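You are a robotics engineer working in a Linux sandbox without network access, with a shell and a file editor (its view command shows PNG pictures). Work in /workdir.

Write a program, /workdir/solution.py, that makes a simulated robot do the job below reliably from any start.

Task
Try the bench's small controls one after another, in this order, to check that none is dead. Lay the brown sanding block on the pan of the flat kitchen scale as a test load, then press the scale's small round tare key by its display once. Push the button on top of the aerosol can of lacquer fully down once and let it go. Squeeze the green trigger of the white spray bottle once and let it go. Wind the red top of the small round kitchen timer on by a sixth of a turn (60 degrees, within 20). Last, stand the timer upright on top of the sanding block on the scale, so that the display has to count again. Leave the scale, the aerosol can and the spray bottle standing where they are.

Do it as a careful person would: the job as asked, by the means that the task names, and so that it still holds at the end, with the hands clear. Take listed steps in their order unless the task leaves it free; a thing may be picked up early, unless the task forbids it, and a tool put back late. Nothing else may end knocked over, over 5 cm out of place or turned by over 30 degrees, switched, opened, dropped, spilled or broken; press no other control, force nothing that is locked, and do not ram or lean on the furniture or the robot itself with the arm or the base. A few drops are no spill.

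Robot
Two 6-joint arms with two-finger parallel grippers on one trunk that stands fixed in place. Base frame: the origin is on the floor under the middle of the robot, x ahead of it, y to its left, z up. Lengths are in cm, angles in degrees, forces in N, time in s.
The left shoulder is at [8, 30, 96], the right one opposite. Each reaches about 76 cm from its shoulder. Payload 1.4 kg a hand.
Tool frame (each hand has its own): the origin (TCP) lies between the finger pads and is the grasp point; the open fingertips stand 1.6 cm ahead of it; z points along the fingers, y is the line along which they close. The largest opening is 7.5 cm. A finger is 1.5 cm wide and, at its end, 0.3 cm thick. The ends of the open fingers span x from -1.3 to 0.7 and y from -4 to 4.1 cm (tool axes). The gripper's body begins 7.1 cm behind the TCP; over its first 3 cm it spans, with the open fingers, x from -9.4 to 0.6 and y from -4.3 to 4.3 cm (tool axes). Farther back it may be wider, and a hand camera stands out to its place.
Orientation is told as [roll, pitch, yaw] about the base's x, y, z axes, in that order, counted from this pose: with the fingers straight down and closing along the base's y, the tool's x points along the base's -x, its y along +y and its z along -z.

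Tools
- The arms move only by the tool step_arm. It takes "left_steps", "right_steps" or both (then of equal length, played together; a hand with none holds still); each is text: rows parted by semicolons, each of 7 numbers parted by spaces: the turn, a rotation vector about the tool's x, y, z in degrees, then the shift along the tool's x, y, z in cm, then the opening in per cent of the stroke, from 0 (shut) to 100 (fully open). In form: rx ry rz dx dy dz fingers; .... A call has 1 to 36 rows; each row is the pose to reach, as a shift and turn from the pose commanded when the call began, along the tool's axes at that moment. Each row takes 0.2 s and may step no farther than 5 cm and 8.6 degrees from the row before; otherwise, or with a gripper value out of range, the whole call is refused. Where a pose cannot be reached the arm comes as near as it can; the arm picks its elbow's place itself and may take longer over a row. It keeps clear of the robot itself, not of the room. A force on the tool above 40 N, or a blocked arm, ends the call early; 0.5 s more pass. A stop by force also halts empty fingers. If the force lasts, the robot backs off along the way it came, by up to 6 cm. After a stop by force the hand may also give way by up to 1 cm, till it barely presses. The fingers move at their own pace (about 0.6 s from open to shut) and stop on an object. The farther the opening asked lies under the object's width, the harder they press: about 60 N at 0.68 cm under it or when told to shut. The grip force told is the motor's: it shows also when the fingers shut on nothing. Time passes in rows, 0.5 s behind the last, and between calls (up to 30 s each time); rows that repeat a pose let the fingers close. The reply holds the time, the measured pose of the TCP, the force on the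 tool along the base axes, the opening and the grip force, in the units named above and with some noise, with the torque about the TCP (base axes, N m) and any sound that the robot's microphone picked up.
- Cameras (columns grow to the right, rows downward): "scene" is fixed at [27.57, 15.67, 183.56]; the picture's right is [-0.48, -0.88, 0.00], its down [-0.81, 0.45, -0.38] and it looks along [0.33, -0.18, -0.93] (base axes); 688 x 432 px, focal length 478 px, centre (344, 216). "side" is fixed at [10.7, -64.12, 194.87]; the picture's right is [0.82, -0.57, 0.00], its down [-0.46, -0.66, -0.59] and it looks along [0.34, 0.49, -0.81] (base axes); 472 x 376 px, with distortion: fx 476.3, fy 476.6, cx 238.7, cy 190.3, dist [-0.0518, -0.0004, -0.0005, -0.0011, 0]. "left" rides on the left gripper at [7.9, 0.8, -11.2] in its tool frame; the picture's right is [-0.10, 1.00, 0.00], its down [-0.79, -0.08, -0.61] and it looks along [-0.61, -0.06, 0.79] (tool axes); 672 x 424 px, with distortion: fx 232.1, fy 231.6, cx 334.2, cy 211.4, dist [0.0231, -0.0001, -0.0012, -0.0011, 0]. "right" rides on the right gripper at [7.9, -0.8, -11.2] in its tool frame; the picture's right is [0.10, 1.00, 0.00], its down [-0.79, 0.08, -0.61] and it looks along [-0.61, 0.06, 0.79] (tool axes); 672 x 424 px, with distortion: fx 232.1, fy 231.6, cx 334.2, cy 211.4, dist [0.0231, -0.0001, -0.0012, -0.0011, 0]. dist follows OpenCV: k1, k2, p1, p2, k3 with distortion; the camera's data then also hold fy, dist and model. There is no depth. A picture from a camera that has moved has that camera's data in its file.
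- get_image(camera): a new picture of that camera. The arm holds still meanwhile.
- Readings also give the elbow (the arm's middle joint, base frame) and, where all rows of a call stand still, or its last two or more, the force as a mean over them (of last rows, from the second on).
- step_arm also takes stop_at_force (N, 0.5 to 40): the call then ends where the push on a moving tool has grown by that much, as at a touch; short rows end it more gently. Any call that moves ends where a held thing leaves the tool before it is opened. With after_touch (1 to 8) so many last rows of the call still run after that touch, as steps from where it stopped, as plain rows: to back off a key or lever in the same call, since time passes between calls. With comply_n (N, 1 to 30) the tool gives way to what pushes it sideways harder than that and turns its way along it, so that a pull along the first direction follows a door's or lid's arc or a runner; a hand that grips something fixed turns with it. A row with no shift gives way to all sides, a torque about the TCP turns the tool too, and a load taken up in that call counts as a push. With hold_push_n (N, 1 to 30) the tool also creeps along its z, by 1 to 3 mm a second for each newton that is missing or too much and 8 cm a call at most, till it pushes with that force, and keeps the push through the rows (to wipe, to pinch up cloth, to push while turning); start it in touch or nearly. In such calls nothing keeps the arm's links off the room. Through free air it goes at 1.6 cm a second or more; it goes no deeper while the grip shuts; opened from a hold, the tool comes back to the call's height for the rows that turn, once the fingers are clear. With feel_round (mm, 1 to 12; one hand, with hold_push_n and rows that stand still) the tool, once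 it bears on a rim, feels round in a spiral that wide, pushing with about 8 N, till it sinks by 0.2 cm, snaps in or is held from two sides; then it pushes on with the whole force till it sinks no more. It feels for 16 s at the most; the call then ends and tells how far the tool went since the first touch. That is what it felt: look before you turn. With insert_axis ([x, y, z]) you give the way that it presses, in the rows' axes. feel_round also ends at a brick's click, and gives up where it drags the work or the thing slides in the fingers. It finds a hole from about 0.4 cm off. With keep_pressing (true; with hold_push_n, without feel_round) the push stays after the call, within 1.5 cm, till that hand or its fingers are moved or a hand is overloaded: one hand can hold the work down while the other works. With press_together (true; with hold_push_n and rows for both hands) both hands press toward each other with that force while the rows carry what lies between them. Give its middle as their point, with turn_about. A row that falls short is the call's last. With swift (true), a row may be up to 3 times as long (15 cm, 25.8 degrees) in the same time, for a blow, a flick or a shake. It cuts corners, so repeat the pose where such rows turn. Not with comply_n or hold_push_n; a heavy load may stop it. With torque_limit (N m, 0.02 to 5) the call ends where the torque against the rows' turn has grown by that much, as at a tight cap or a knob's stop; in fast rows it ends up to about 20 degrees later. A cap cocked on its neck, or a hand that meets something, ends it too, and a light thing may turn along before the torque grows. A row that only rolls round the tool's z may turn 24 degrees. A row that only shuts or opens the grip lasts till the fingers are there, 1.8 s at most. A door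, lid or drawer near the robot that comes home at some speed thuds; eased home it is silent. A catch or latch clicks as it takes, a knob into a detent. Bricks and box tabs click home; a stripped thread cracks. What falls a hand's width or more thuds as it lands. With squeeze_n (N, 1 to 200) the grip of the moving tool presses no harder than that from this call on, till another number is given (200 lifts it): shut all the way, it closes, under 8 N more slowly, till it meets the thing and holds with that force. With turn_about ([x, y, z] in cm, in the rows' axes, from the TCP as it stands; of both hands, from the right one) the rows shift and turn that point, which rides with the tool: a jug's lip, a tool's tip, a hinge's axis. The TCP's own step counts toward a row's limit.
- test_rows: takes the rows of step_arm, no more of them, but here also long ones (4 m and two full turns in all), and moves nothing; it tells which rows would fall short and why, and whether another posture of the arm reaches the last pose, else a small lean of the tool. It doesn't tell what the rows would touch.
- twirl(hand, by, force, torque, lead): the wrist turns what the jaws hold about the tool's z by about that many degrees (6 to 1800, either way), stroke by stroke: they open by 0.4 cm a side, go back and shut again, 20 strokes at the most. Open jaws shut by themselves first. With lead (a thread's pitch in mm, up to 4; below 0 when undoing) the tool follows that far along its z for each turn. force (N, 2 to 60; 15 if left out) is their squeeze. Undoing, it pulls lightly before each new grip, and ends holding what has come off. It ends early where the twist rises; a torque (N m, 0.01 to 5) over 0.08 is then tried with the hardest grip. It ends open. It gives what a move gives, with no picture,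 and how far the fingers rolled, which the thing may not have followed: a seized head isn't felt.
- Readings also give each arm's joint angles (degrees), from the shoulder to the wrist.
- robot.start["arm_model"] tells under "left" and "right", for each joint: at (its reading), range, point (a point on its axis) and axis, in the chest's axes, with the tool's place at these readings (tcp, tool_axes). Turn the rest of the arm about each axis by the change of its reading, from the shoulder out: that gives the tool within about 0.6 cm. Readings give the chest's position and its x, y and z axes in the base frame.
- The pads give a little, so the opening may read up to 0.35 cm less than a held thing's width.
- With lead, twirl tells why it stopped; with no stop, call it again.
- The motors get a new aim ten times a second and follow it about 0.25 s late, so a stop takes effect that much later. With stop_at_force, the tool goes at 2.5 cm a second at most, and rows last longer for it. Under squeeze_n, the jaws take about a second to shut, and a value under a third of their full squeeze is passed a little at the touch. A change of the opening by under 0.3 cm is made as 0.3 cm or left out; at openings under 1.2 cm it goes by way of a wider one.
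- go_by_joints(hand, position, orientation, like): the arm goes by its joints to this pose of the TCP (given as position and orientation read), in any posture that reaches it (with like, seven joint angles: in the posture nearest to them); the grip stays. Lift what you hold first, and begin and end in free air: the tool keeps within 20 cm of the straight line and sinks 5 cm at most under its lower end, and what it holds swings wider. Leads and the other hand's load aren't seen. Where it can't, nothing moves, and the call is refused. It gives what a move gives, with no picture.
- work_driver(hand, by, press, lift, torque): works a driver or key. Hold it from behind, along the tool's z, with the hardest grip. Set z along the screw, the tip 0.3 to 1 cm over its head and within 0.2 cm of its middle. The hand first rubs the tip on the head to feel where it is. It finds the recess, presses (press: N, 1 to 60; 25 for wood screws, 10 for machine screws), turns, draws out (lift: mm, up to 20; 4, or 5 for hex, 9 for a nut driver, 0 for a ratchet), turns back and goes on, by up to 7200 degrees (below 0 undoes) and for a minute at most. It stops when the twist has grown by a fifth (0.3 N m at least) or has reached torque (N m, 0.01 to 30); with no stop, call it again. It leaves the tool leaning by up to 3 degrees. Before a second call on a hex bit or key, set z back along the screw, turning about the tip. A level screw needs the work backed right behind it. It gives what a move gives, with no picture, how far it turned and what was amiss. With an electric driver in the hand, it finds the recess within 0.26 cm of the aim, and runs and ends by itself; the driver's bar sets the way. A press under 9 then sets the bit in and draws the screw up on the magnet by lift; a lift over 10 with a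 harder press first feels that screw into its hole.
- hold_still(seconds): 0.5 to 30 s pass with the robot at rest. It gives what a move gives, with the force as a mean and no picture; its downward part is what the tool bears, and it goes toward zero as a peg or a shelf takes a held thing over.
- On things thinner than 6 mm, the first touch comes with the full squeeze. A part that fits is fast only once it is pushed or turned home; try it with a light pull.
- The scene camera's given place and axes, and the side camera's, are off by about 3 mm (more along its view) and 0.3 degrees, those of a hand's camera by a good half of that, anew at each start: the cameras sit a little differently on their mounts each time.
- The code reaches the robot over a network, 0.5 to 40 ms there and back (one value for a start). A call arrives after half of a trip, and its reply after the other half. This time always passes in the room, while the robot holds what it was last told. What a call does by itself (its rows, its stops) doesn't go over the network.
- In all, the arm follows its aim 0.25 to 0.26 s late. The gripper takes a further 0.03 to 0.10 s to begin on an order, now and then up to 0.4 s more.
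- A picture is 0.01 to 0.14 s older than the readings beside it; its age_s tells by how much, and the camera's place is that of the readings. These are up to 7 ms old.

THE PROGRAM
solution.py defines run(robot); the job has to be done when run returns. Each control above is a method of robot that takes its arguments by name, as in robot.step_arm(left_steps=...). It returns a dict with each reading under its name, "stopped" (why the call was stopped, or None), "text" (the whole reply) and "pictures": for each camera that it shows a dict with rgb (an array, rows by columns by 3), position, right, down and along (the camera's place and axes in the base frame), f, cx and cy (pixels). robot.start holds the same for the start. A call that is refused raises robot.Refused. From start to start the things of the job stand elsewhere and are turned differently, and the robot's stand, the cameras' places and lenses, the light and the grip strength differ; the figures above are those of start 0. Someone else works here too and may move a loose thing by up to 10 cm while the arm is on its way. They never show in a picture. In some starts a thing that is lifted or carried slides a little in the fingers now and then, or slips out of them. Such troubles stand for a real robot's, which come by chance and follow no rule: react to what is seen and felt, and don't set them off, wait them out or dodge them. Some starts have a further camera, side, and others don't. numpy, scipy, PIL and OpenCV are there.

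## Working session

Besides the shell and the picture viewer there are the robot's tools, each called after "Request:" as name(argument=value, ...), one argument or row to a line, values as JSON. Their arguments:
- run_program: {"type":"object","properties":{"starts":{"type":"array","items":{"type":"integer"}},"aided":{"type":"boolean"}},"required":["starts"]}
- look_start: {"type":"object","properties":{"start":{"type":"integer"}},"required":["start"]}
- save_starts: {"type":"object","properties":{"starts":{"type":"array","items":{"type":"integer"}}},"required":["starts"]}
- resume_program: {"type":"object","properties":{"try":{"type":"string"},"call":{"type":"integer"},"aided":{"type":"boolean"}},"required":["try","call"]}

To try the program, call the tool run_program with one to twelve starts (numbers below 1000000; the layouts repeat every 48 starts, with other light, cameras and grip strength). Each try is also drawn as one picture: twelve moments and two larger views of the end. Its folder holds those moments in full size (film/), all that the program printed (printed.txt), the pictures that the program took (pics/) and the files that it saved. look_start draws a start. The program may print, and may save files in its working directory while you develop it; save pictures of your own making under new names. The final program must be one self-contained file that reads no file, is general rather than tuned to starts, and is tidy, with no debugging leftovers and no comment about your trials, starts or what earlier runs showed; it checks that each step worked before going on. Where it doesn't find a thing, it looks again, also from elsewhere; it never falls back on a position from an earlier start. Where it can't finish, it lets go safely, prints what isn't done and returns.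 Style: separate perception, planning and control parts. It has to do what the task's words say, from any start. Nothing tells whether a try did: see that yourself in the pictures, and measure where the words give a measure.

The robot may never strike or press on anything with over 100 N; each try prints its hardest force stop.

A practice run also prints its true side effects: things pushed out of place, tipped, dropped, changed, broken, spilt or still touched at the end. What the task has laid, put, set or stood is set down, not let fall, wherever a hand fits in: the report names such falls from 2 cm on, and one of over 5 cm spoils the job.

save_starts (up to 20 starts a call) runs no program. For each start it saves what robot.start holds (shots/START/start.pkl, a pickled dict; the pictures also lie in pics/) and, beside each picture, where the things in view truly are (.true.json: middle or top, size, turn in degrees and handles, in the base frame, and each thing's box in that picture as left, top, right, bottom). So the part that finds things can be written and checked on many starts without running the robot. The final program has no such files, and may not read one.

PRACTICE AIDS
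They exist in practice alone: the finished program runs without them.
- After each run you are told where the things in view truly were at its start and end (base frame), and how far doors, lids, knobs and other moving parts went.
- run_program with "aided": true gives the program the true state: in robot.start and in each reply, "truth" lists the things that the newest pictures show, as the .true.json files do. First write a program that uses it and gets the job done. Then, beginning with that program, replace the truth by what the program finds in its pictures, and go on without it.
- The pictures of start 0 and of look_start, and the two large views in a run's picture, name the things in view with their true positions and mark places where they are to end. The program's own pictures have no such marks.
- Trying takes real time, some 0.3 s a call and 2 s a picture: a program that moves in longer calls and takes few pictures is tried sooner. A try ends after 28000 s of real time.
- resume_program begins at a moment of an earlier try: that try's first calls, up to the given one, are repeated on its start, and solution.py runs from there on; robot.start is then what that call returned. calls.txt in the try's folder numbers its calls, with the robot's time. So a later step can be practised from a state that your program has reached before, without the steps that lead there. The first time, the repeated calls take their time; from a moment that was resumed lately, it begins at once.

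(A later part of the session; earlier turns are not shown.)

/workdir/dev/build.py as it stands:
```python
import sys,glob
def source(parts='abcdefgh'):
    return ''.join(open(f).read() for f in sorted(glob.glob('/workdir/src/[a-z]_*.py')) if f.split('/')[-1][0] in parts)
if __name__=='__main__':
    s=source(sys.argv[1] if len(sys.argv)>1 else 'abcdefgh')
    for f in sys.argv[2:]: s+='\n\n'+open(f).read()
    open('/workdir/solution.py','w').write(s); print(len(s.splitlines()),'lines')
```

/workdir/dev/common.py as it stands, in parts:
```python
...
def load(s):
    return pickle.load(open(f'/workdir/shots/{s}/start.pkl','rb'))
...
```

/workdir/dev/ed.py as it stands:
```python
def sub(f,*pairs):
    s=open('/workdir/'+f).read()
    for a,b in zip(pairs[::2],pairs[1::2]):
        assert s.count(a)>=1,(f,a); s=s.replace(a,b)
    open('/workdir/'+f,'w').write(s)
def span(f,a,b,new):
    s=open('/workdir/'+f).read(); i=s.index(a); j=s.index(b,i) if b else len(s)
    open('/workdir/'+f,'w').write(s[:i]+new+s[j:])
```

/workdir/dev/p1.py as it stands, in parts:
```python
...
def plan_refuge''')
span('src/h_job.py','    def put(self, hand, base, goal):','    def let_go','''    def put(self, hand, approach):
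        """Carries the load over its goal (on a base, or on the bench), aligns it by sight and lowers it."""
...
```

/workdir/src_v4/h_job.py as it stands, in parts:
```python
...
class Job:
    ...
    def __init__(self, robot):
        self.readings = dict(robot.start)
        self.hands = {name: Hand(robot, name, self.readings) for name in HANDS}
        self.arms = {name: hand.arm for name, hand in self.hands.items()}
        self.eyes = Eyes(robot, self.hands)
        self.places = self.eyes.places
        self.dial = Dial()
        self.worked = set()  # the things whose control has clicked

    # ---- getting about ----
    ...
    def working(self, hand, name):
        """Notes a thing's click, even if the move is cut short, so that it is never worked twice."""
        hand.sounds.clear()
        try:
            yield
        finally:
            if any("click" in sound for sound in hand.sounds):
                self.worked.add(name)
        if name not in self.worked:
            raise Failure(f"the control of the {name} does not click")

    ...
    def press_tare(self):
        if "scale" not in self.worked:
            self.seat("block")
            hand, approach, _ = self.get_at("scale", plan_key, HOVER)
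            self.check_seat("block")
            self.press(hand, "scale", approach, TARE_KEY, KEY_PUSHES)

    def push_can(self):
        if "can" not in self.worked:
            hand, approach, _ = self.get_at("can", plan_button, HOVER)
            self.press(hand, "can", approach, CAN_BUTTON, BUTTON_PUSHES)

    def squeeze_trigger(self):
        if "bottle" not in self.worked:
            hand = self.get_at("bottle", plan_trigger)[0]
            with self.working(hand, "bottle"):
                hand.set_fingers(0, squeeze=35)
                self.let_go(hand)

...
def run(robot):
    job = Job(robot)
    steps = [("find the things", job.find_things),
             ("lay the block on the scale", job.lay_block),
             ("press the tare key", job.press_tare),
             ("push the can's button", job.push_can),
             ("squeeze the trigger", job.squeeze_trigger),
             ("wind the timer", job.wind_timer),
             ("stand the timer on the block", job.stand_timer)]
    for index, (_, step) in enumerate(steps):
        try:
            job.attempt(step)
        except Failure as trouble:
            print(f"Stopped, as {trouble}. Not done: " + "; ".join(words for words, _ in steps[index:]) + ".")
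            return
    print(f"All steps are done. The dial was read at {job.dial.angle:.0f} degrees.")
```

Request:
run_program(
  starts=[100,101,102,103,104,105,106,107,108,109,110,111],
)

```text
start 100: the program ran to its end; ended at 355 s after 173 calls; force stops 0; side effects: none; picture: runs/045_start100/film.png
truly, at the start (base frame, cm): sanding block middle [56.5, 8.9, 81.5], turned -173.0 degrees; kitchen scale pan top [61.8, -5.0, 81.8], turned -90.0 degrees; kitchen scale tare button middle [51.4, -10.5, 81.9], slid to -0.0 (shut 0.0, open 0.2); lacquer spray button middle [70.0, -23.0, 99.2], slid to -0.0 (shut 0.0, open 0.3); spray bottle trigger middle [55.0, -34.9, 102.5], turned to -0.0 degrees (shut 0.0, open 20.0); dial middle [65.4, 18.6, 84.8], turned to 0.0 degrees (shut 0.0, open 355.0); kitchen timer middle [65.4, 18.6, 81.7], turned -18.0 degrees; rubber stamp middle [53.0, 20.0, 83.9], turned -90.0 degrees; spray bottle middle [55.0, -31.3, 93.5], turned 90.0 degrees; middle table drawer middle [66.1, 45.0, 70.1], slid to 0.0 (shut 0.0, open 32.0); kitchen scale middle [60.0, -5.0, 80.9], turned -90.0 degrees; lacquer spray can middle [70.0, -23.0, 89.0], turned -90.0 degrees; paint can key middle [75.0, 54.8, 80.3], turned -78.0 degrees
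truly, at the end (base frame, cm): sanding block middle [62.5, -5.1, 83.3], turned 160.0 degrees; kitchen scale pan top [61.8, -5.0, 81.8], turned -90.0 degrees; kitchen scale tare button middle [51.4, -10.5, 81.9], slid to -0.0 (shut 0.0, open 0.2); lacquer spray button middle [70.0, -23.0, 99.2], slid to -0.0 (shut 0.0, open 0.3); spray bottle trigger middle [54.9, -35.1, 102.5], turned to -0.0 degrees (shut 0.0, open 20.0); dial middle [62.7, -5.0, 89.6], turned to 63.1 degrees (shut 0.0, open 355.0); kitchen timer middle [62.7, -5.0, 86.5], turned -94.0 degrees; spray bottle middle [54.9, -31.4, 93.5], turned 90.0 degrees; rubber stamp middle [53.0, 20.0, 83.9], turned -90.0 degrees; lacquer spray can middle [70.0, -23.0, 89.0], turned -90.0 degrees
truly, parts that move: kitchen scale tare button slides from 0 (shut) to 2 (open) mm: -0 at the start, -0 to 2 on the way, -0 at the end; lacquer spray button slides from 0 (shut) to 3 (open) mm: -0 at the start, -0 to -0 on the way, -0 at the end; spray bottle trigger turns from 0 (shut) to 20 (open) degrees: -0 at the start, -0 to 20 on the way, -0 at the end; dial turns from 0 (shut) to 355 (open) degrees: 0 at the start, 0 to 67.9 on the way, 63.1 at the end; middle table drawer slides from 0 (shut) to 320 (open) mm: 0 at the start, 0 to 0 on the way, 0 at the end; right table drawer slides from 0 (shut) to 320 (open) mm: 0 at the start, 0 to 0 on the way, 0 at the end
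All steps are done. The dial was read at 67 degrees.

start 101: the program ran to its end; ended at 297 s after 139 calls; force stops 0; side effects: none; picture: runs/045_start101/film.png
truly, at the start (base frame, cm): sanding block middle [48.0, 9.0, 81.5], turned -90.0 degrees; kitchen scale pan top [56.8, -5.0, 81.8], turned -90.0 degrees; kitchen scale tare button middle [46.4, -10.5, 81.9], slid to -0.0 (shut 0.0, open 0.2); lacquer spray button middle [65.0, -23.0, 99.2], slid to -0.0 (shut 0.0, open 0.3); spray bottle trigger middle [50.0, -34.9, 102.5], turned to -0.0 degrees (shut 0.0, open 20.0); dial middle [63.3, 17.6, 84.8], turned to 0.0 degrees (shut 0.0, open 355.0); kitchen timer middle [63.3, 17.6, 81.7], turned -6.0 degrees; rubber stamp middle [48.0, 20.0, 83.9], turned -90.0 degrees; spray bottle middle [50.0, -31.3, 93.5], turned 90.0 degrees; middle table drawer middle [61.1, 45.0, 70.1], slid to 0.0 (shut 0.0, open 32.0); lacquer spray can middle [65.0, -23.0, 89.0], turned -90.0 degrees; kitchen scale middle [55.0, -5.0, 80.9], turned -90.0 degrees; paint can key middle [70.0, 54.8, 80.3], turned -78.0 degrees; right table drawer middle [61.1, -5.5, 70.1], slid to 0.0 (shut 0.0, open 32.0)
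truly, at the end (base frame, cm): sanding block middle [57.2, -4.9, 83.3], turned -110.0 degrees; kitchen scale pan top [56.8, -5.0, 81.8], turned -90.0 degrees; kitchen scale tare button middle [46.4, -10.6, 81.9], slid to -0.0 (shut 0.0, open 0.2); lacquer spray button middle [65.0, -23.0, 99.2], slid to -0.0 (shut 0.0, open 0.3); spray bottle trigger middle [50.0, -35.1, 102.5], turned to -0.0 degrees (shut 0.0, open 20.0); dial middle [57.1, -5.1, 89.6], turned to 61.0 degrees (shut 0.0, open 355.0); kitchen timer middle [57.1, -5.1, 86.5], turned -86.0 degrees; spray bottle middle [50.0, -31.4, 93.5], turned 90.0 degrees; rubber stamp middle [48.0, 20.0, 83.9], turned -90.0 degrees; lacquer spray can middle [65.0, -23.0, 89.0], turned -90.0 degrees
truly, parts that move: kitchen scale tare button slides from 0 (shut) to 2 (open) mm: -0 at the start, -0 to 2 on the way, -0 at the end; lacquer spray button slides from 0 (shut) to 3 (open) mm: -0 at the start, -0 to -0 on the way, -0 at the end; spray bottle trigger turns from 0 (shut) to 20 (open) degrees: -0 at the start, -0 to 20 on the way, -0 at the end; dial turns from 0 (shut) to 355 (open) degrees: 0 at the start, 0 to 67.1 on the way, 61 at the end; middle table drawer slides from 0 (shut) to 320 (open) mm: 0 at the start, 0 to 0 on the way, 0 at the end; right table drawer slides from 0 (shut) to 320 (open) mm: 0 at the start, 0 to 0 on the way, 0 at the end
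All steps are done. The dial was read at 64 degrees.

start 102: the program ran to its end; ended at 271 s after 123 calls; force stops 0; side effects: none; picture: runs/045_start102/film.png
truly, at the start (base frame, cm): sanding block middle [48.5, 10.8, 81.5], turned -16.0 degrees; kitchen scale pan top [56.8, -5.0, 81.8], turned -90.0 degrees; kitchen scale tare button middle [46.4, -10.5, 81.9], slid to -0.0 (shut 0.0, open 0.2); lacquer spray button middle [65.0, -23.0, 99.2], slid to -0.0 (shut 0.0, open 0.3); spray bottle trigger middle [50.0, -34.9, 102.5], turned to -0.0 degrees (shut 0.0, open 20.0); dial middle [61.3, 16.0, 84.8], turned to 0.0 degrees (shut 0.0, open 355.0); kitchen timer middle [61.3, 16.0, 81.7], turned -33.0 degrees; rubber stamp middle [48.0, 20.0, 83.9], turned -90.0 degrees; spray bottle middle [50.0, -31.3, 93.5], turned 90.0 degrees; middle table drawer middle [61.1, 45.0, 70.1], slid to 0.0 (shut 0.0, open 32.0); lacquer spray can middle [65.0, -23.0, 89.0], turned -90.0 degrees; kitchen scale middle [55.0, -5.0, 80.9], turned -90.0 degrees; paint can key middle [70.0, 54.8, 80.3], turned -78.0 degrees; right table drawer middle [61.1, -5.5, 70.1], slid to 0.0 (shut 0.0, open 32.0)
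truly, at the end (base frame, cm): sanding block middle [57.2, -5.2, 83.3], turned -20.0 degrees; kitchen scale pan top [56.8, -5.0, 81.8], turned -90.0 degrees; kitchen scale tare button middle [46.4, -10.5, 81.9], slid to -0.0 (shut 0.0, open 0.2); lacquer spray button middle [65.0, -23.0, 99.2], slid to -0.0 (shut 0.0, open 0.3); spray bottle trigger middle [49.8, -34.9, 102.5], turned to -0.0 degrees (shut 0.0, open 20.0); dial middle [56.8, -4.5, 89.6], turned to 60.8 degrees (shut 0.0, open 355.0); kitchen timer middle [56.8, -4.5, 86.5], turned -94.0 degrees; spray bottle middle [49.9, -31.3, 93.5], turned 88.0 degrees; rubber stamp middle [48.0, 20.0, 83.9], turned -90.0 degrees; lacquer spray can middle [65.0, -23.0, 89.0], turned -90.0 degrees
truly, parts that move: kitchen scale tare button slides from 0 (shut) to 2 (open) mm: -0 at the start, -0 to 2 on the way, -0 at the end; lacquer spray button slides from 0 (shut) to 3 (open) mm: -0 at the start, -0 to -0 on the way, -0 at the end; spray bottle trigger turns from 0 (shut) to 20 (open) degrees: -0 at the start, -0 to 20 on the way, -0 at the end; dial turns from 0 (shut) to 355 (open) degrees: 0 at the start, 0 to 67 on the way, 60.8 at the end; middle table drawer slides from 0 (shut) to 320 (open) mm: 0 at the start, 0 to 0 on the way, 0 at the end; right table drawer slides from 0 (shut) to 320 (open) mm: 0 at the start, 0 to 0 on the way, 0 at the end
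All steps are done. The dial was read at 67 degrees.

start 103: the program ran to its end; ended at 393 s after 200 calls; force stops 0; side effects: none; picture: runs/045_start103/film.png
truly, at the start (base frame, cm): sanding block middle [53.0, 19.0, 81.5], turned -90.0 degrees; kitchen scale pan top [61.8, 5.0, 81.8], turned -90.0 degrees; kitchen scale tare button middle [51.4, -0.5, 81.9], slid to -0.0 (shut 0.0, open 0.2); lacquer spray button middle [70.0, -13.0, 99.2], slid to -0.0 (shut 0.0, open 0.3); spray bottle trigger middle [55.0, -24.9, 102.5], turned to -0.0 degrees (shut 0.0, open 20.0); dial middle [70.0, 21.1, 84.8], turned to 0.0 degrees (shut 0.0, open 355.0); kitchen timer middle [70.0, 21.1, 81.7], turned 94.0 degrees; rubber stamp middle [53.0, 30.0, 83.9], turned -90.0 degrees; spray bottle middle [55.0, -21.3, 93.5], turned 90.0 degrees; kitchen scale middle [60.0, 5.0, 80.9], turned -90.0 degrees; lacquer spray can middle [70.0, -13.0, 89.0], turned -90.0 degrees; middle table drawer middle [66.1, 55.0, 70.1], slid to 0.0 (shut 0.0, open 32.0); right table drawer middle [66.1, 4.5, 70.1], slid to 0.0 (shut 0.0, open 32.0)
truly, at the end (base frame, cm): sanding block middle [62.0, 5.0, 83.3], turned 0.0 degrees; kitchen scale pan top [61.8, 5.0, 81.8], turned -90.0 degrees; kitchen scale tare button middle [51.4, -0.5, 81.9], slid to -0.0 (shut 0.0, open 0.2); lacquer spray button middle [70.0, -13.0, 99.2], slid to -0.0 (shut 0.0, open 0.3); spray bottle trigger middle [54.8, -24.9, 102.5], turned to -0.0 degrees (shut 0.0, open 20.0); dial middle [61.7, 4.6, 89.6], turned to 56.0 degrees (shut 0.0, open 355.0); kitchen timer middle [61.7, 4.6, 86.5], turned -31.0 degrees; spray bottle middle [54.9, -21.3, 93.5], turned 88.0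 degrees; rubber stamp middle [53.0, 30.0, 83.9], turned -90.0 degrees
truly, parts that move: kitchen scale tare button slides from 0 (shut) to 2 (open) mm: -0 at the start, -0 to 2 on the way, -0 at the end; lacquer spray button slides from 0 (shut) to 3 (open) mm: -0 at the start, -0 to -0 on the way, -0 at the end; spray bottle trigger turns from 0 (shut) to 20 (open) degrees: -0 at the start, -0 to 20 on the way, -0 at the end; dial turns from 0 (shut) to 355 (open) degrees: 0 at the start, 0 to 62.8 on the way, 56 at the end; middle table drawer slides from 0 (shut) to 320 (open) mm: 0 at the start, 0 to 0 on the way, 0 at the end; right table drawer slides from 0 (shut) to 320 (open) mm: 0 at the start, 0 to 0 on the way, 0 at the end
All steps are done. The dial was read at 62 degrees.

start 104: the program ran to its end; ended at 332 s after 153 calls; force stops 0; side effects: none; picture: runs/045_start104/film.png
truly, at the start (base frame, cm): sanding block middle [48.0, 19.0, 81.5], turned -90.0 degrees; kitchen scale pan top [56.8, 5.0, 81.8], turned -90.0 degrees; kitchen scale tare button middle [46.4, -0.5, 81.9], slid to -0.0 (shut 0.0, open 0.2); lacquer spray button middle [65.0, -13.0, 99.2], slid to -0.0 (shut 0.0, open 0.3); spray bottle trigger middle [50.0, -24.9, 102.5], turned to -0.0 degrees (shut 0.0, open 20.0); dial middle [64.5, 34.7, 84.8], turned to 0.0 degrees (shut 0.0, open 355.0); kitchen timer middle [64.5, 34.7, 81.7], turned 47.0 degrees; rubber stamp middle [48.0, 30.0, 83.9], turned -90.0 degrees; spray bottle middle [50.0, -21.3, 93.5], turned 90.0 degrees; kitchen scale middle [55.0, 5.0, 80.9], turned -90.0 degrees; middle table drawer middle [61.1, 55.0, 70.1], slid to 0.0 (shut 0.0, open 32.0); right table drawer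 middle [61.1, 4.5, 70.1], slid to 0.0 (shut 0.0, open 32.0); lacquer spray can middle [65.0, -13.0, 89.0], turned -90.0 degrees
truly, at the end (base frame, cm): sanding block middle [56.8, 4.9, 83.3], turned -31.0 degrees; kitchen scale pan top [56.8, 5.0, 81.8], turned -90.0 degrees; kitchen scale tare button middle [46.4, -0.5, 81.9], slid to -0.0 (shut 0.0, open 0.2); lacquer spray button middle [65.0, -13.0, 99.2], slid to -0.0 (shut 0.0, open 0.3); spray bottle trigger middle [49.6, -24.9, 102.5], turned to -0.0 degrees (shut 0.0, open 20.0); dial middle [57.2, 5.1, 89.6], turned to 60.3 degrees (shut 0.0, open 355.0); kitchen timer middle [57.2, 5.1, 86.5], turned -74.0 degrees; spray bottle middle [49.9, -21.2, 93.5], turned 86.0 degrees; rubber stamp middle [48.0, 30.0, 83.9], turned -90.0 degrees; lacquer spray can middle [65.0, -13.0, 89.0], turned -90.0 degrees
truly, parts that move: kitchen scale tare button slides from 0 (shut) to 2 (open) mm: -0 at the start, -0 to 2 on the way, -0 at the end; lacquer spray button slides from 0 (shut) to 3 (open) mm: -0 at the start, -0 to -0 on the way, -0 at the end; spray bottle trigger turns from 0 (shut) to 20 (open) degrees: -0 at the start, -0 to 20 on the way, -0 at the end; dial turns from 0 (shut) to 355 (open) degrees: 0 at the start, 0 to 67.1 on the way, 60.3 at the end; middle table drawer slides from 0 (shut) to 320 (open) mm: 0 at the start, 0 to 0 on the way, 0 at the end; right table drawer slides from 0 (shut) to 320 (open) mm: 0 at the start, 0 to 0 on the way, 0 at the end
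All steps are done. The dial was read at 62 degrees.

start 105: the program ran to its end; ended at 267 s after 128 calls; force stops 0; side effects: none; picture: runs/045_start105/film.png
truly, at the start (base frame, cm): sanding block middle [49.1, 16.8, 81.5], turned -7.0 degrees; kitchen scale pan top [61.8, 0.0, 81.8], turned -90.0 degrees; kitchen scale tare button middle [51.4, -5.5, 81.9], slid to -0.0 (shut 0.0, open 0.2); lacquer spray button middle [70.0, -18.0, 99.2], slid to -0.0 (shut 0.0, open 0.3); spray bottle trigger middle [55.0, -29.9, 102.5], turned to -0.0 degrees (shut 0.0, open 20.0); dial middle [69.6, 26.1, 84.8], turned to 0.0 degrees (shut 0.0, open 355.0); kitchen timer middle [69.6, 26.1, 81.7], turned -135.0 degrees; rubber stamp middle [53.0, 25.0, 83.9], turned -90.0 degrees; spray bottle middle [55.0, -26.3, 93.5], turned 90.0 degrees; kitchen scale middle [60.0, 0.0, 80.9], turned -90.0 degrees; middle table drawer middle [66.1, 50.0, 70.1], slid to 0.0 (shut 0.0, open 32.0); lacquer spray can middle [70.0, -18.0, 89.0], turned -90.0 degrees; right table drawer middle [66.1, -0.5, 70.1], slid to 0.0 (shut 0.0, open 32.0)
truly, at the end (base frame, cm): sanding block middle [62.0, -0.1, 83.3], turned -9.0 degrees; kitchen scale pan top [61.8, 0.0, 81.8], turned -90.0 degrees; kitchen scale tare button middle [51.4, -5.5, 81.9], slid to -0.0 (shut 0.0, open 0.2); lacquer spray button middle [70.0, -18.0, 99.2], slid to -0.0 (shut 0.0, open 0.3); spray bottle trigger middle [54.9, -30.1, 102.5], turned to -0.0 degrees (shut 0.0, open 20.0); dial middle [61.9, -0.3, 89.6], turned to 65.6 degrees (shut 0.0, open 355.0); kitchen timer middle [61.9, -0.3, 86.5], turned -145.0 degrees; spray bottle middle [54.9, -26.4, 93.5], turned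 90.0 degrees; rubber stamp middle [53.0, 25.0, 83.9], turned -90.0 degrees
truly, parts that move: kitchen scale tare button slides from 0 (shut) to 2 (open) mm: -0 at the start, -0 to 2 on the way, -0 at the end; lacquer spray button slides from 0 (shut) to 3 (open) mm: -0 at the start, -0 to -0 on the way, -0 at the end; spray bottle trigger turns from 0 (shut) to 20 (open) degrees: -0 at the start, -0 to 20 on the way, -0 at the end; dial turns from 0 (shut) to 355 (open) degrees: 0 at the start, 0 to 70.3 on the way, 65.6 at the end; middle table drawer slides from 0 (shut) to 320 (open) mm: 0 at the start, 0 to 0 on the way, 0 at the end; right table drawer slides from 0 (shut) to 320 (open) mm: 0 at the start, 0 to 0 on the way, 0 at the end
All steps are done. The dial was read at 68 degrees.

start 106: the program ran to its end; ended at 361 s after 167 calls; force stops 0; side effects: none; picture: runs/045_start106/film.png
truly, at the start (base frame, cm): sanding block middle [43.4, 14.0, 81.5], turned -11.0 degrees; kitchen scale pan top [56.8, 0.0, 81.8], turned -90.0 degrees; kitchen scale tare button middle [46.4, -5.5, 81.9], slid to -0.0 (shut 0.0, open 0.2); lacquer spray button middle [65.0, -18.0, 99.2], slid to -0.0 (shut 0.0, open 0.3); spray bottle trigger middle [50.0, -29.9, 102.5], turned to -0.0 degrees (shut 0.0, open 20.0); dial middle [62.9, 13.7, 84.8], turned to 0.0 degrees (shut 0.0, open 355.0); kitchen timer middle [62.9, 13.7, 81.7], turned 178.0 degrees; rubber stamp middle [48.0, 25.0, 83.9], turned -90.0 degrees; spray bottle middle [50.0, -26.3, 93.5], turned 90.0 degrees; middle table drawer middle [61.1, 50.0, 70.1], slid to 0.0 (shut 0.0, open 32.0); kitchen scale middle [55.0, 0.0, 80.9], turned -90.0 degrees; lacquer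 spray can middle [65.0, -18.0, 89.0], turned -90.0 degrees; right table drawer middle [61.1, -0.5, 70.1], slid to 0.0 (shut 0.0, open 32.0); paint can key middle [70.0, 59.8, 80.3], turned -78.0 degrees
truly, at the end (base frame, cm): sanding block middle [56.9, -0.4, 83.3], turned -20.0 degrees; kitchen scale pan top [56.8, 0.0, 81.8], turned -90.0 degrees; kitchen scale tare button middle [46.4, -5.5, 81.9], slid to -0.0 (shut 0.0, open 0.2); lacquer spray button middle [65.0, -18.0, 99.2], slid to -0.0 (shut 0.0, open 0.3); spray bottle trigger middle [49.9, -30.0, 102.5], turned to -0.0 degrees (shut 0.0, open 20.0); dial middle [56.9, -0.3, 89.6], turned to 60.4 degrees (shut 0.0, open 355.0); kitchen timer middle [56.9, -0.3, 86.5], turned -63.0 degrees; spray bottle middle [50.0, -26.4, 93.5], turned 90.0 degrees; rubber stamp middle [48.0, 25.0, 83.9], turned -90.0 degrees; lacquer spray can middle [65.0, -18.0, 89.0], turned -90.0 degrees
truly, parts that move: kitchen scale tare button slides from 0 (shut) to 2 (open) mm: -0 at the start, -0 to 2 on the way, -0 at the end; lacquer spray button slides from 0 (shut) to 3 (open) mm: -0 at the start, -0 to -0 on the way, -0 at the end; spray bottle trigger turns from 0 (shut) to 20 (open) degrees: -0 at the start, -0 to 20 on the way, -0 at the end; dial turns from 0 (shut) to 355 (open) degrees: 0 at the start, 0 to 66.3 on the way, 60.4 at the end; middle table drawer slides from 0 (shut) to 320 (open) mm: 0 at the start, 0 to 0 on the way, 0 at the end; right table drawer slides from 0 (shut) to 320 (open) mm: 0 at the start, 0 to 0 on the way, 0 at the end
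All steps are done. The dial was read at 66 degrees.

start 107: the program ran to its end; ended at 309 s after 141 calls; force stops 0; side effects: none; picture: runs/045_start107/film.png
truly, at the start (base frame, cm): sanding block middle [46.3, 8.9, 81.5], turned 168.0 degrees; kitchen scale pan top [56.8, -5.0, 81.8], turned -90.0 degrees; kitchen scale tare button middle [46.4, -10.5, 81.9], slid to -0.0 (shut 0.0, open 0.2); lacquer spray button middle [65.0, -23.0, 99.2], slid to -0.0 (shut 0.0, open 0.3); spray bottle trigger middle [50.0, -34.9, 102.5], turned to -0.0 degrees (shut 0.0, open 20.0); dial middle [57.1, 23.1, 84.8], turned to 0.0 degrees (shut 0.0, open 355.0); kitchen timer middle [57.1, 23.1, 81.7], turned 43.0 degrees; rubber stamp middle [48.0, 20.0, 83.9], turned -90.0 degrees; spray bottle middle [50.0, -31.3, 93.5], turned 90.0 degrees; middle table drawer middle [61.1, 45.0, 70.1], slid to 0.0 (shut 0.0, open 32.0); lacquer spray can middle [65.0, -23.0, 89.0], turned -90.0 degrees; kitchen scale middle [55.0, -5.0, 80.9], turned -90.0 degrees; paint can key middle [70.0, 54.8, 80.3], turned -78.0 degrees; right table drawer middle [61.1, -5.5, 70.1], slid to 0.0 (shut 0.0, open 32.0)
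truly, at the end (base frame, cm): sanding block middle [57.1, -5.1, 83.3], turned 160.0 degrees; kitchen scale pan top [56.8, -5.0, 81.8], turned -90.0 degrees; kitchen scale tare button middle [46.4, -10.5, 81.9], slid to -0.0 (shut 0.0, open 0.2); lacquer spray button middle [65.0, -23.0, 99.2], slid to -0.0 (shut 0.0, open 0.3); spray bottle trigger middle [50.0, -35.0, 102.5], turned to -0.0 degrees (shut 0.0, open 20.0); dial middle [56.5, -4.5, 89.6], turned to 62.9 degrees (shut 0.0, open 355.0); kitchen timer middle [56.5, -4.5, 86.5], turned -117.0 degrees; spray bottle middle [50.0, -31.4, 93.5], turned 90.0 degrees; rubber stamp middle [48.0, 20.0, 83.9], turned -90.0 degrees; lacquer spray can middle [65.0, -23.0, 89.0], turned -90.0 degrees
truly, parts that move: kitchen scale tare button slides from 0 (shut) to 2 (open) mm: -0 at the start, -0 to 2 on the way, -0 at the end; lacquer spray button slides from 0 (shut) to 3 (open) mm: -0 at the start, -0 to -0 on the way, -0 at the end; spray bottle trigger turns from 0 (shut) to 20 (open) degrees: -0 at the start, -0 to 20 on the way, -0 at the end; dial turns from 0 (shut) to 355 (open) degrees: 0 at the start, 0 to 67.5 on the way, 62.9 at the end; middle table drawer slides from 0 (shut) to 320 (open) mm: 0 at the start, 0 to 0 on the way, 0 at the end; right table drawer slides from 0 (shut) to 320 (open) mm: 0 at the start, 0 to 0 on the way, 0 at the end
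All steps are done. The dial was read at 68 degrees.

start 108: the program ran to its end; ended at 301 s after 138 calls; force stops 0; side effects: none; picture: runs/045_start108/film.png
truly, at the start (base frame, cm): sanding block middle [48.0, 19.0, 81.5], turned -90.0 degrees; kitchen scale pan top [56.8, 5.0, 81.8], turned -90.0 degrees; kitchen scale tare button middle [46.4, -0.5, 81.9], slid to -0.0 (shut 0.0, open 0.2); lacquer spray button middle [65.0, -13.0, 99.2], slid to -0.0 (shut 0.0, open 0.3); spray bottle trigger middle [50.0, -24.9, 102.5], turned to -0.0 degrees (shut 0.0, open 20.0); dial middle [62.5, 28.3, 84.8], turned to 0.0 degrees (shut 0.0, open 355.0); kitchen timer middle [62.5, 28.3, 81.7], turned 61.0 degrees; rubber stamp middle [48.0, 30.0, 83.9], turned -90.0 degrees; spray bottle middle [50.0, -21.3, 93.5], turned 90.0 degrees; kitchen scale middle [55.0, 5.0, 80.9], turned -90.0 degrees; right table drawer middle [61.1, 4.5, 70.1], slid to 0.0 (shut 0.0, open 32.0); middle table drawer middle [61.1, 55.0, 70.1], slid to 0.0 (shut 0.0, open 32.0); lacquer spray can middle [65.0, -13.0, 89.0], turned -90.0 degrees
truly, at the end (base frame, cm): sanding block middle [56.9, 5.0, 83.3], turned -31.0 degrees; kitchen scale pan top [56.8, 5.0, 81.8], turned -90.0 degrees; kitchen scale tare button middle [46.4, -0.5, 81.9], slid to -0.0 (shut 0.0, open 0.2); lacquer spray button middle [65.0, -13.0, 99.2], slid to -0.0 (shut 0.0, open 0.3); spray bottle trigger middle [50.1, -25.2, 102.5], turned to -0.0 degrees (shut 0.0, open 20.0); dial middle [56.9, 5.2, 89.6], turned to 62.4 degrees (shut 0.0, open 355.0); kitchen timer middle [56.9, 5.2, 86.5], turned -58.0 degrees; spray bottle middle [50.0, -21.5, 93.5], turned 91.0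 degrees; rubber stamp middle [48.0, 30.0, 83.9], turned -90.0 degrees; lacquer spray can middle [65.0, -13.0, 89.0], turned -90.0 degrees
truly, parts that move: kitchen scale tare button slides from 0 (shut) to 2 (open) mm: -0 at the start, -0 to 2 on the way, -0 at the end; lacquer spray button slides from 0 (shut) to 3 (open) mm: -0 at the start, -0 to -0 on the way, -0 at the end; spray bottle trigger turns from 0 (shut) to 20 (open) degrees: -0 at the start, -0 to 20 on the way, -0 at the end; dial turns from 0 (shut) to 355 (open) degrees: 0 at the start, 0 to 67 on the way, 62.4 at the end; right table drawer slides from 0 (shut) to 320 (open) mm: 0 at the start, 0 to 0 on the way, 0 at the end; middle table drawer slides from 0 (shut) to 320 (open) mm: 0 at the start, 0 to 0 on the way, 0 at the end
All steps are done. The dial was read at 66 degrees.

start 109: the program ran to its end; ended at 222 s after 106 calls; force stops 0; side effects: none; picture: runs/045_start109/film.png
truly, at the start (base frame, cm): sanding block middle [45.8, 10.2, 81.5], turned -172.0 degrees; kitchen scale pan top [51.8, -5.0, 81.8], turned -90.0 degrees; kitchen scale tare button middle [41.4, -10.5, 81.9], slid to -0.0 (shut 0.0, open 0.2); lacquer spray button middle [60.0, -23.0, 99.2], slid to -0.0 (shut 0.0, open 0.3); spray bottle trigger middle [45.0, -34.9, 102.5], turned to -0.0 degrees (shut 0.0, open 20.0); dial middle [58.4, 26.0, 84.8], turned to 0.0 degrees (shut 0.0, open 355.0); kitchen timer middle [58.4, 26.0, 81.7], turned -75.0 degrees; rubber stamp middle [43.0, 20.0, 83.9], turned -90.0 degrees; spray bottle middle [45.0, -31.3, 93.5], turned 90.0 degrees; middle table drawer middle [56.1, 45.0, 70.1], slid to 0.0 (shut 0.0, open 32.0); kitchen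 scale middle [50.0, -5.0, 80.9], turned -90.0 degrees; lacquer spray can middle [60.0, -23.0, 89.0], turned -90.0 degrees; right table drawer middle [56.1, -5.5, 70.1], slid to 0.0 (shut 0.0, open 32.0); paint can key middle [65.0, 54.8, 80.3], turned -78.0 degrees
truly, at the end (base frame, cm): sanding block middle [52.3, -5.1, 83.3], turned -171.0 degrees; kitchen scale pan top [51.8, -5.0, 81.8], turned -90.0 degrees; kitchen scale tare button middle [41.4, -10.5, 81.9], slid to -0.0 (shut 0.0, open 0.2); lacquer spray button middle [60.0, -23.0, 99.2], slid to -0.0 (shut 0.0, open 0.3); spray bottle trigger middle [44.4, -34.9, 102.5], turned to -0.0 degrees (shut 0.0, open 20.0); dial middle [52.0, -5.2, 89.6], turned to 57.3 degrees (shut 0.0, open 355.0); kitchen timer middle [52.0, -5.2, 86.5], turned -81.0 degrees; spray bottle middle [44.8, -31.2, 93.5], turned 85.0 degrees; rubber stamp middle [43.0, 20.0, 83.9], turned -90.0 degrees; lacquer spray can middle [60.0, -23.0, 89.0], turned -90.0 degrees
truly, parts that move: kitchen scale tare button slides from 0 (shut) to 2 (open) mm: -0 at the start, -0 to 2 on the way, -0 at the end; lacquer spray button slides from 0 (shut) to 3 (open) mm: -0 at the start, -0 to -0 on the way, -0 at the end; spray bottle trigger turns from 0 (shut) to 20 (open) degrees: -0 at the start, -0 to 20 on the way, -0 at the end; dial turns from 0 (shut) to 355 (open) degrees: 0 at the start, 0 to 66.8 on the way, 57.3 at the end; middle table drawer slides from 0 (shut) to 320 (open) mm: 0 at the start, 0 to 0 on the way, 0 at the end; right table drawer slides from 0 (shut) to 320 (open) mm: 0 at the start, 0 to 0 on the way, 0 at the end
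All steps are done. The dial was read at 66 degrees.

start 110: the program ran to its end; ended at 372 s after 180 calls; force stops 0; side effects: none; picture: runs/045_start110/film.png
truly, at the start (base frame, cm): sanding block middle [43.0, 14.0, 81.5], turned -90.0 degrees; kitchen scale pan top [51.8, 0.0, 81.8], turned -90.0 degrees; kitchen scale tare button middle [41.4, -5.5, 81.9], slid to -0.0 (shut 0.0, open 0.2); lacquer spray button middle [60.0, -18.0, 99.2], slid to -0.0 (shut 0.0, open 0.3); spray bottle trigger middle [45.0, -29.9, 102.5], turned to -0.0 degrees (shut 0.0, open 20.0); dial middle [57.0, 20.6, 84.8], turned to 0.0 degrees (shut 0.0, open 355.0); kitchen timer middle [57.0, 20.6, 81.7], turned -152.0 degrees; rubber stamp middle [43.0, 25.0, 83.9], turned -90.0 degrees; spray bottle middle [45.0, -26.3, 93.5], turned 90.0 degrees; middle table drawer middle [56.1, 50.0, 70.1], slid to 0.0 (shut 0.0, open 32.0); lacquer spray can middle [60.0, -18.0, 89.0], turned -90.0 degrees; kitchen scale middle [50.0, 0.0, 80.9], turned -90.0 degrees; right table drawer middle [56.1, -0.5, 70.1], slid to 0.0 (shut 0.0, open 32.0); paint can key middle [65.0, 59.8, 80.3], turned -78.0 degrees
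truly, at the end (base frame, cm): sanding block middle [52.0, 0.1, 83.3], turned -90.0 degrees; kitchen scale pan top [51.8, 0.0, 81.8], turned -90.0 degrees; kitchen scale tare button middle [41.4, -5.5, 81.9], slid to -0.0 (shut 0.0, open 0.2); lacquer spray button middle [60.0, -18.0, 99.2], slid to -0.0 (shut 0.0, open 0.3); spray bottle trigger middle [45.1, -30.3, 102.5], turned to -0.0 degrees (shut 0.0, open 20.0); dial middle [51.9, -0.1, 89.6], turned to 60.1 degrees (shut 0.0, open 355.0); kitchen timer middle [51.9, -0.1, 86.5], turned -9.0 degrees; spray bottle middle [44.9, -26.6, 93.5], turned 92.0 degrees; rubber stamp middle [43.0, 25.0, 83.9], turned -90.0 degrees; lacquer spray can middle [60.0, -18.0, 89.0], turned -90.0 degrees
truly, parts that move: kitchen scale tare button slides from 0 (shut) to 2 (open) mm: -0 at the start, -0 to 2 on the way, -0 at the end; lacquer spray button slides from 0 (shut) to 3 (open) mm: -0 at the start, -0 to -0 on the way, -0 at the end; spray bottle trigger turns from 0 (shut) to 20 (open) degrees: -0 at the start, -0 to 20 on the way, -0 at the end; dial turns from 0 (shut) to 355 (open) degrees: 0 at the start, 0 to 66.2 on the way, 60.1 at the end; middle table drawer slides from 0 (shut) to 320 (open) mm: 0 at the start, 0 to 0 on the way, 0 at the end; right table drawer slides from 0 (shut) to 320 (open) mm: 0 at the start, 0 to 0 on the way, 0 at the end
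All steps are done. The dial was read at 64 degrees.

start 111: the program ran to its end; ended at 294 s after 131 calls; force stops 0; side effects: none; picture: runs/045_start111/film.png
truly, at the start (base frame, cm): sanding block middle [46.2, 20.0, 81.5], turned 176.0 degrees; kitchen scale pan top [51.8, 5.0, 81.8], turned -90.0 degrees; kitchen scale tare button middle [41.4, -0.5, 81.9], slid to -0.0 (shut 0.0, open 0.2); lacquer spray button middle [60.0, -13.0, 99.2], slid to -0.0 (shut 0.0, open 0.3); spray bottle trigger middle [45.0, -24.9, 102.5], turned to -0.0 degrees (shut 0.0, open 20.0); dial middle [60.7, 27.2, 84.8], turned to 0.0 degrees (shut 0.0, open 355.0); kitchen timer middle [60.7, 27.2, 81.7], turned 56.0 degrees; rubber stamp middle [43.0, 30.0, 83.9], turned -90.0 degrees; spray bottle middle [45.0, -21.3, 93.5], turned 90.0 degrees; lacquer spray can middle [60.0, -13.0, 89.0], turned -90.0 degrees; kitchen scale middle [50.0, 5.0, 80.9], turned -90.0 degrees; right table drawer middle [56.1, 4.5, 70.1], slid to 0.0 (shut 0.0, open 32.0)
truly, at the end (base frame, cm): sanding block middle [51.7, 5.0, 83.3], turned 170.0 degrees; kitchen scale pan top [51.8, 5.0, 81.8], turned -90.0 degrees; kitchen scale tare button middle [41.4, -0.5, 81.9], slid to -0.0 (shut 0.0, open 0.2); lacquer spray button middle [60.0, -13.0, 99.2], slid to -0.0 (shut 0.0, open 0.3); spray bottle trigger middle [44.9, -25.0, 102.5], turned to -0.0 degrees (shut 0.0, open 20.0); dial middle [51.8, 5.0, 89.6], turned to 62.9 degrees (shut 0.0, open 355.0); kitchen timer middle [51.8, 5.0, 86.5], turned -66.0 degrees; spray bottle middle [44.9, -21.4, 93.5], turned 89.0 degrees; rubber stamp middle [43.0, 30.0, 83.9], turned -90.0 degrees; lacquer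 spray can middle [60.0, -13.0, 89.0], turned -90.0 degrees; kitchen scale middle [50.0, 5.0, 80.9], turned -90.0 degrees
truly, parts that move: kitchen scale tare button slides from 0 (shut) to 2 (open) mm: -0 at the start, -0 to 2 on the way, -0 at the end; lacquer spray button slides from 0 (shut) to 3 (open) mm: -0 at the start, -0 to -0 on the way, -0 at the end; spray bottle trigger turns from 0 (shut) to 20 (open) degrees: -0 at the start, -0 to 20 on the way, -0 at the end; dial turns from 0 (shut) to 355 (open) degrees: 0 at the start, 0 to 67.2 on the way, 62.9 at the end; right table drawer slides from 0 (shut) to 320 (open) mm: 0 at the start, 0 to 0 on the way, 0 at the end; middle table drawer slides from 0 (shut) to 320 (open) mm: 0 at the start, 0 to 0 on the way, 0 at the end
All steps are done. The dial was read at 66 degrees.
```

```bash
cd /workdir; ls runs/045_start103 runs/045_start103/film | head -40; sed -n 45,62p runs/045_start103/calls.txt | cut -c1-200; grep -il click runs/045_start103/* 2>/dev/null
```

```text
runs/045_start103:
calls.txt
film
film.png
pics
printed.txt
solution.py

runs/045_start103/film:
00_0s.png
01_24s.png
02_42s.png
03_69s.png
04_95s.png
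05_124s.png
06_151s.png
07_194s.png
08_251s.png
09_314s.png
10_343s.png
11_393s.png
45 83.3 s get_image
46 88.7 s step_arm
47 88.8 s get_image
48 92.4 s step_arm
49 94.6 s step_arm
50 97.9 s step_arm
51 97.9 s get_image
52 104.4 s step_arm
53 110.4 s step_arm
54 114.3 s step_arm
55 114.3 s get_image
56 116.3 s step_arm
57 117.7 s step_arm
58 119.0 s step_arm
59 122.1 s step_arm
60 122.2 s get_image
61 123.8 s step_arm
62 125.1 s step_arm
runs/045_start103/solution.py
```

View /workdir/runs/045_start103/film.png

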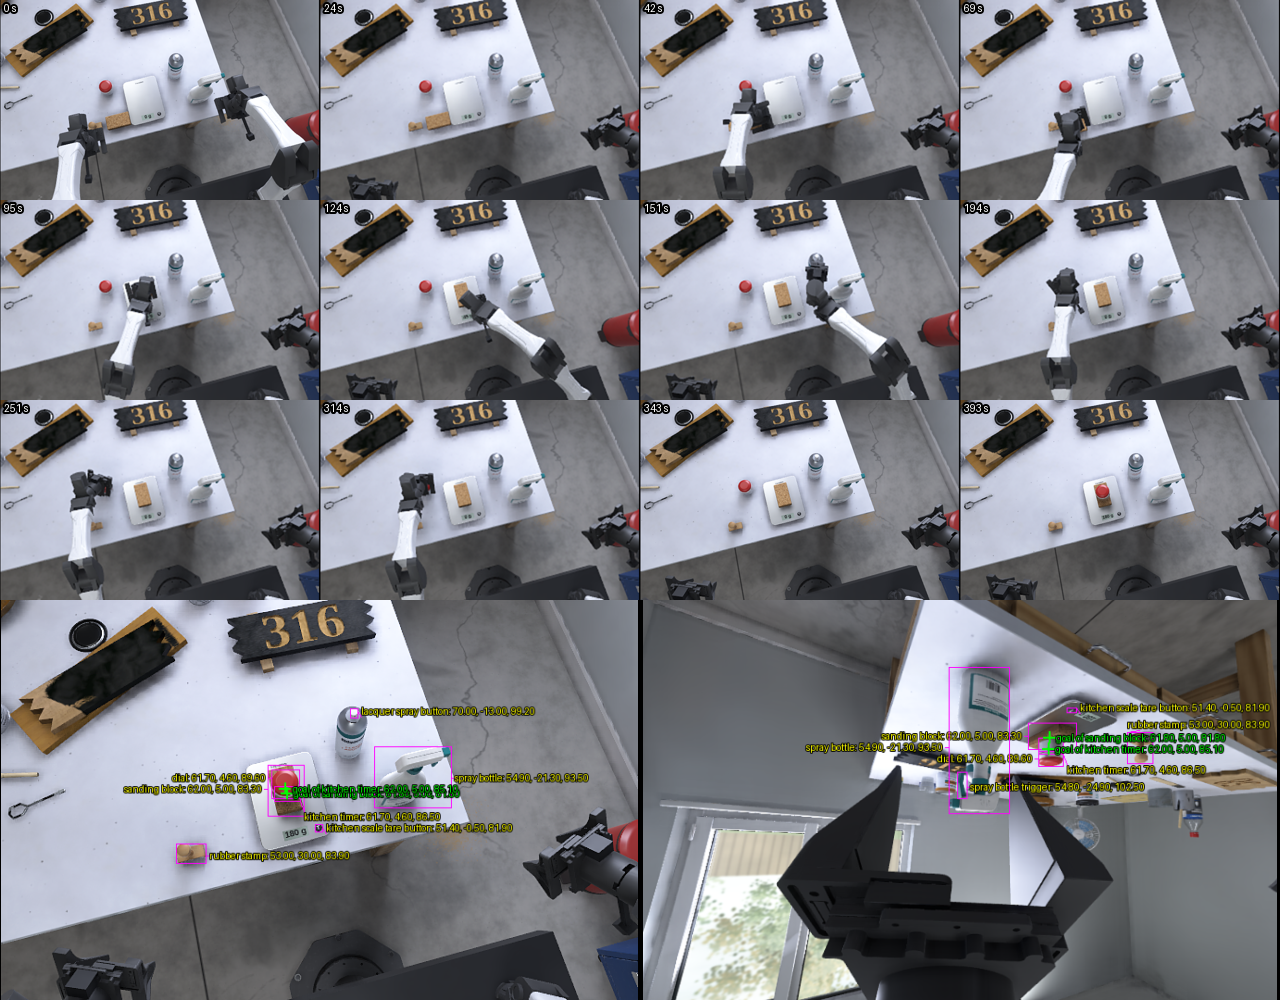

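```bash
cd /workdir; python3 - <<'E'
import sys; sys.path.insert(0,'dev')
from ed import *
sub('src/h_job.py','''        self.worked = set()  # the things whose control has clicked
''','''        self.clicks = {"scale": 0, "can": 0, "bottle": 0}  # heard from each thing's control
''','''        """Notes a thing's click, even if the move is cut short, so that it is never worked twice."""''',
'''        """Counts a thing's clicks, even if the move is cut short, so that it is never worked twice."""''',
'''            if any("click" in sound for sound in hand.sounds):
                self.worked.add(name)
        if name not in self.worked:
''','''            self.clicks[name] += sum(sound.count("click") for sound in hand.sounds)
        if not self.clicks[name]:
''','if "scale" not in self.worked:','if not self.clicks["scale"]:','if "can" not in self.worked:','if not self.clicks["can"]:',
'if "bottle" not in self.worked:','if not self.clicks["bottle"]:',
'''    print(f"All steps are done. The dial was read at {job.dial.angle:.0f} degrees.")''',
'''    clicks = ", ".join(f"{name} {count}" for name, count in job.clicks.items())
    print(f"All steps are done. Clicks heard: {clicks}. The dial was read at {job.dial.angle:.0f} degrees.")''')
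E
grep -n "worked" src/*; python3 dev/build.py; cp solution.py out/final_v6.py; rm -rf src_v4; cp -r src src_v4; python3 - <<'E'
import pickle
L=pickle.load(open('/workdir/runs/037_start73/log.pkl','rb'))
print([o['heard'] for n,k,o in L if o and o.get('heard')])
E
```

```text
src/h_job.py:14:    """The steps of the bench check. Each makes sure that it has worked, and may be begun again."""
src/h_job.py:174:        """Counts a thing's clicks, even if the move is cut short, so that it is never worked twice."""
1726 lines
['click', 'click, click', 'click']
```

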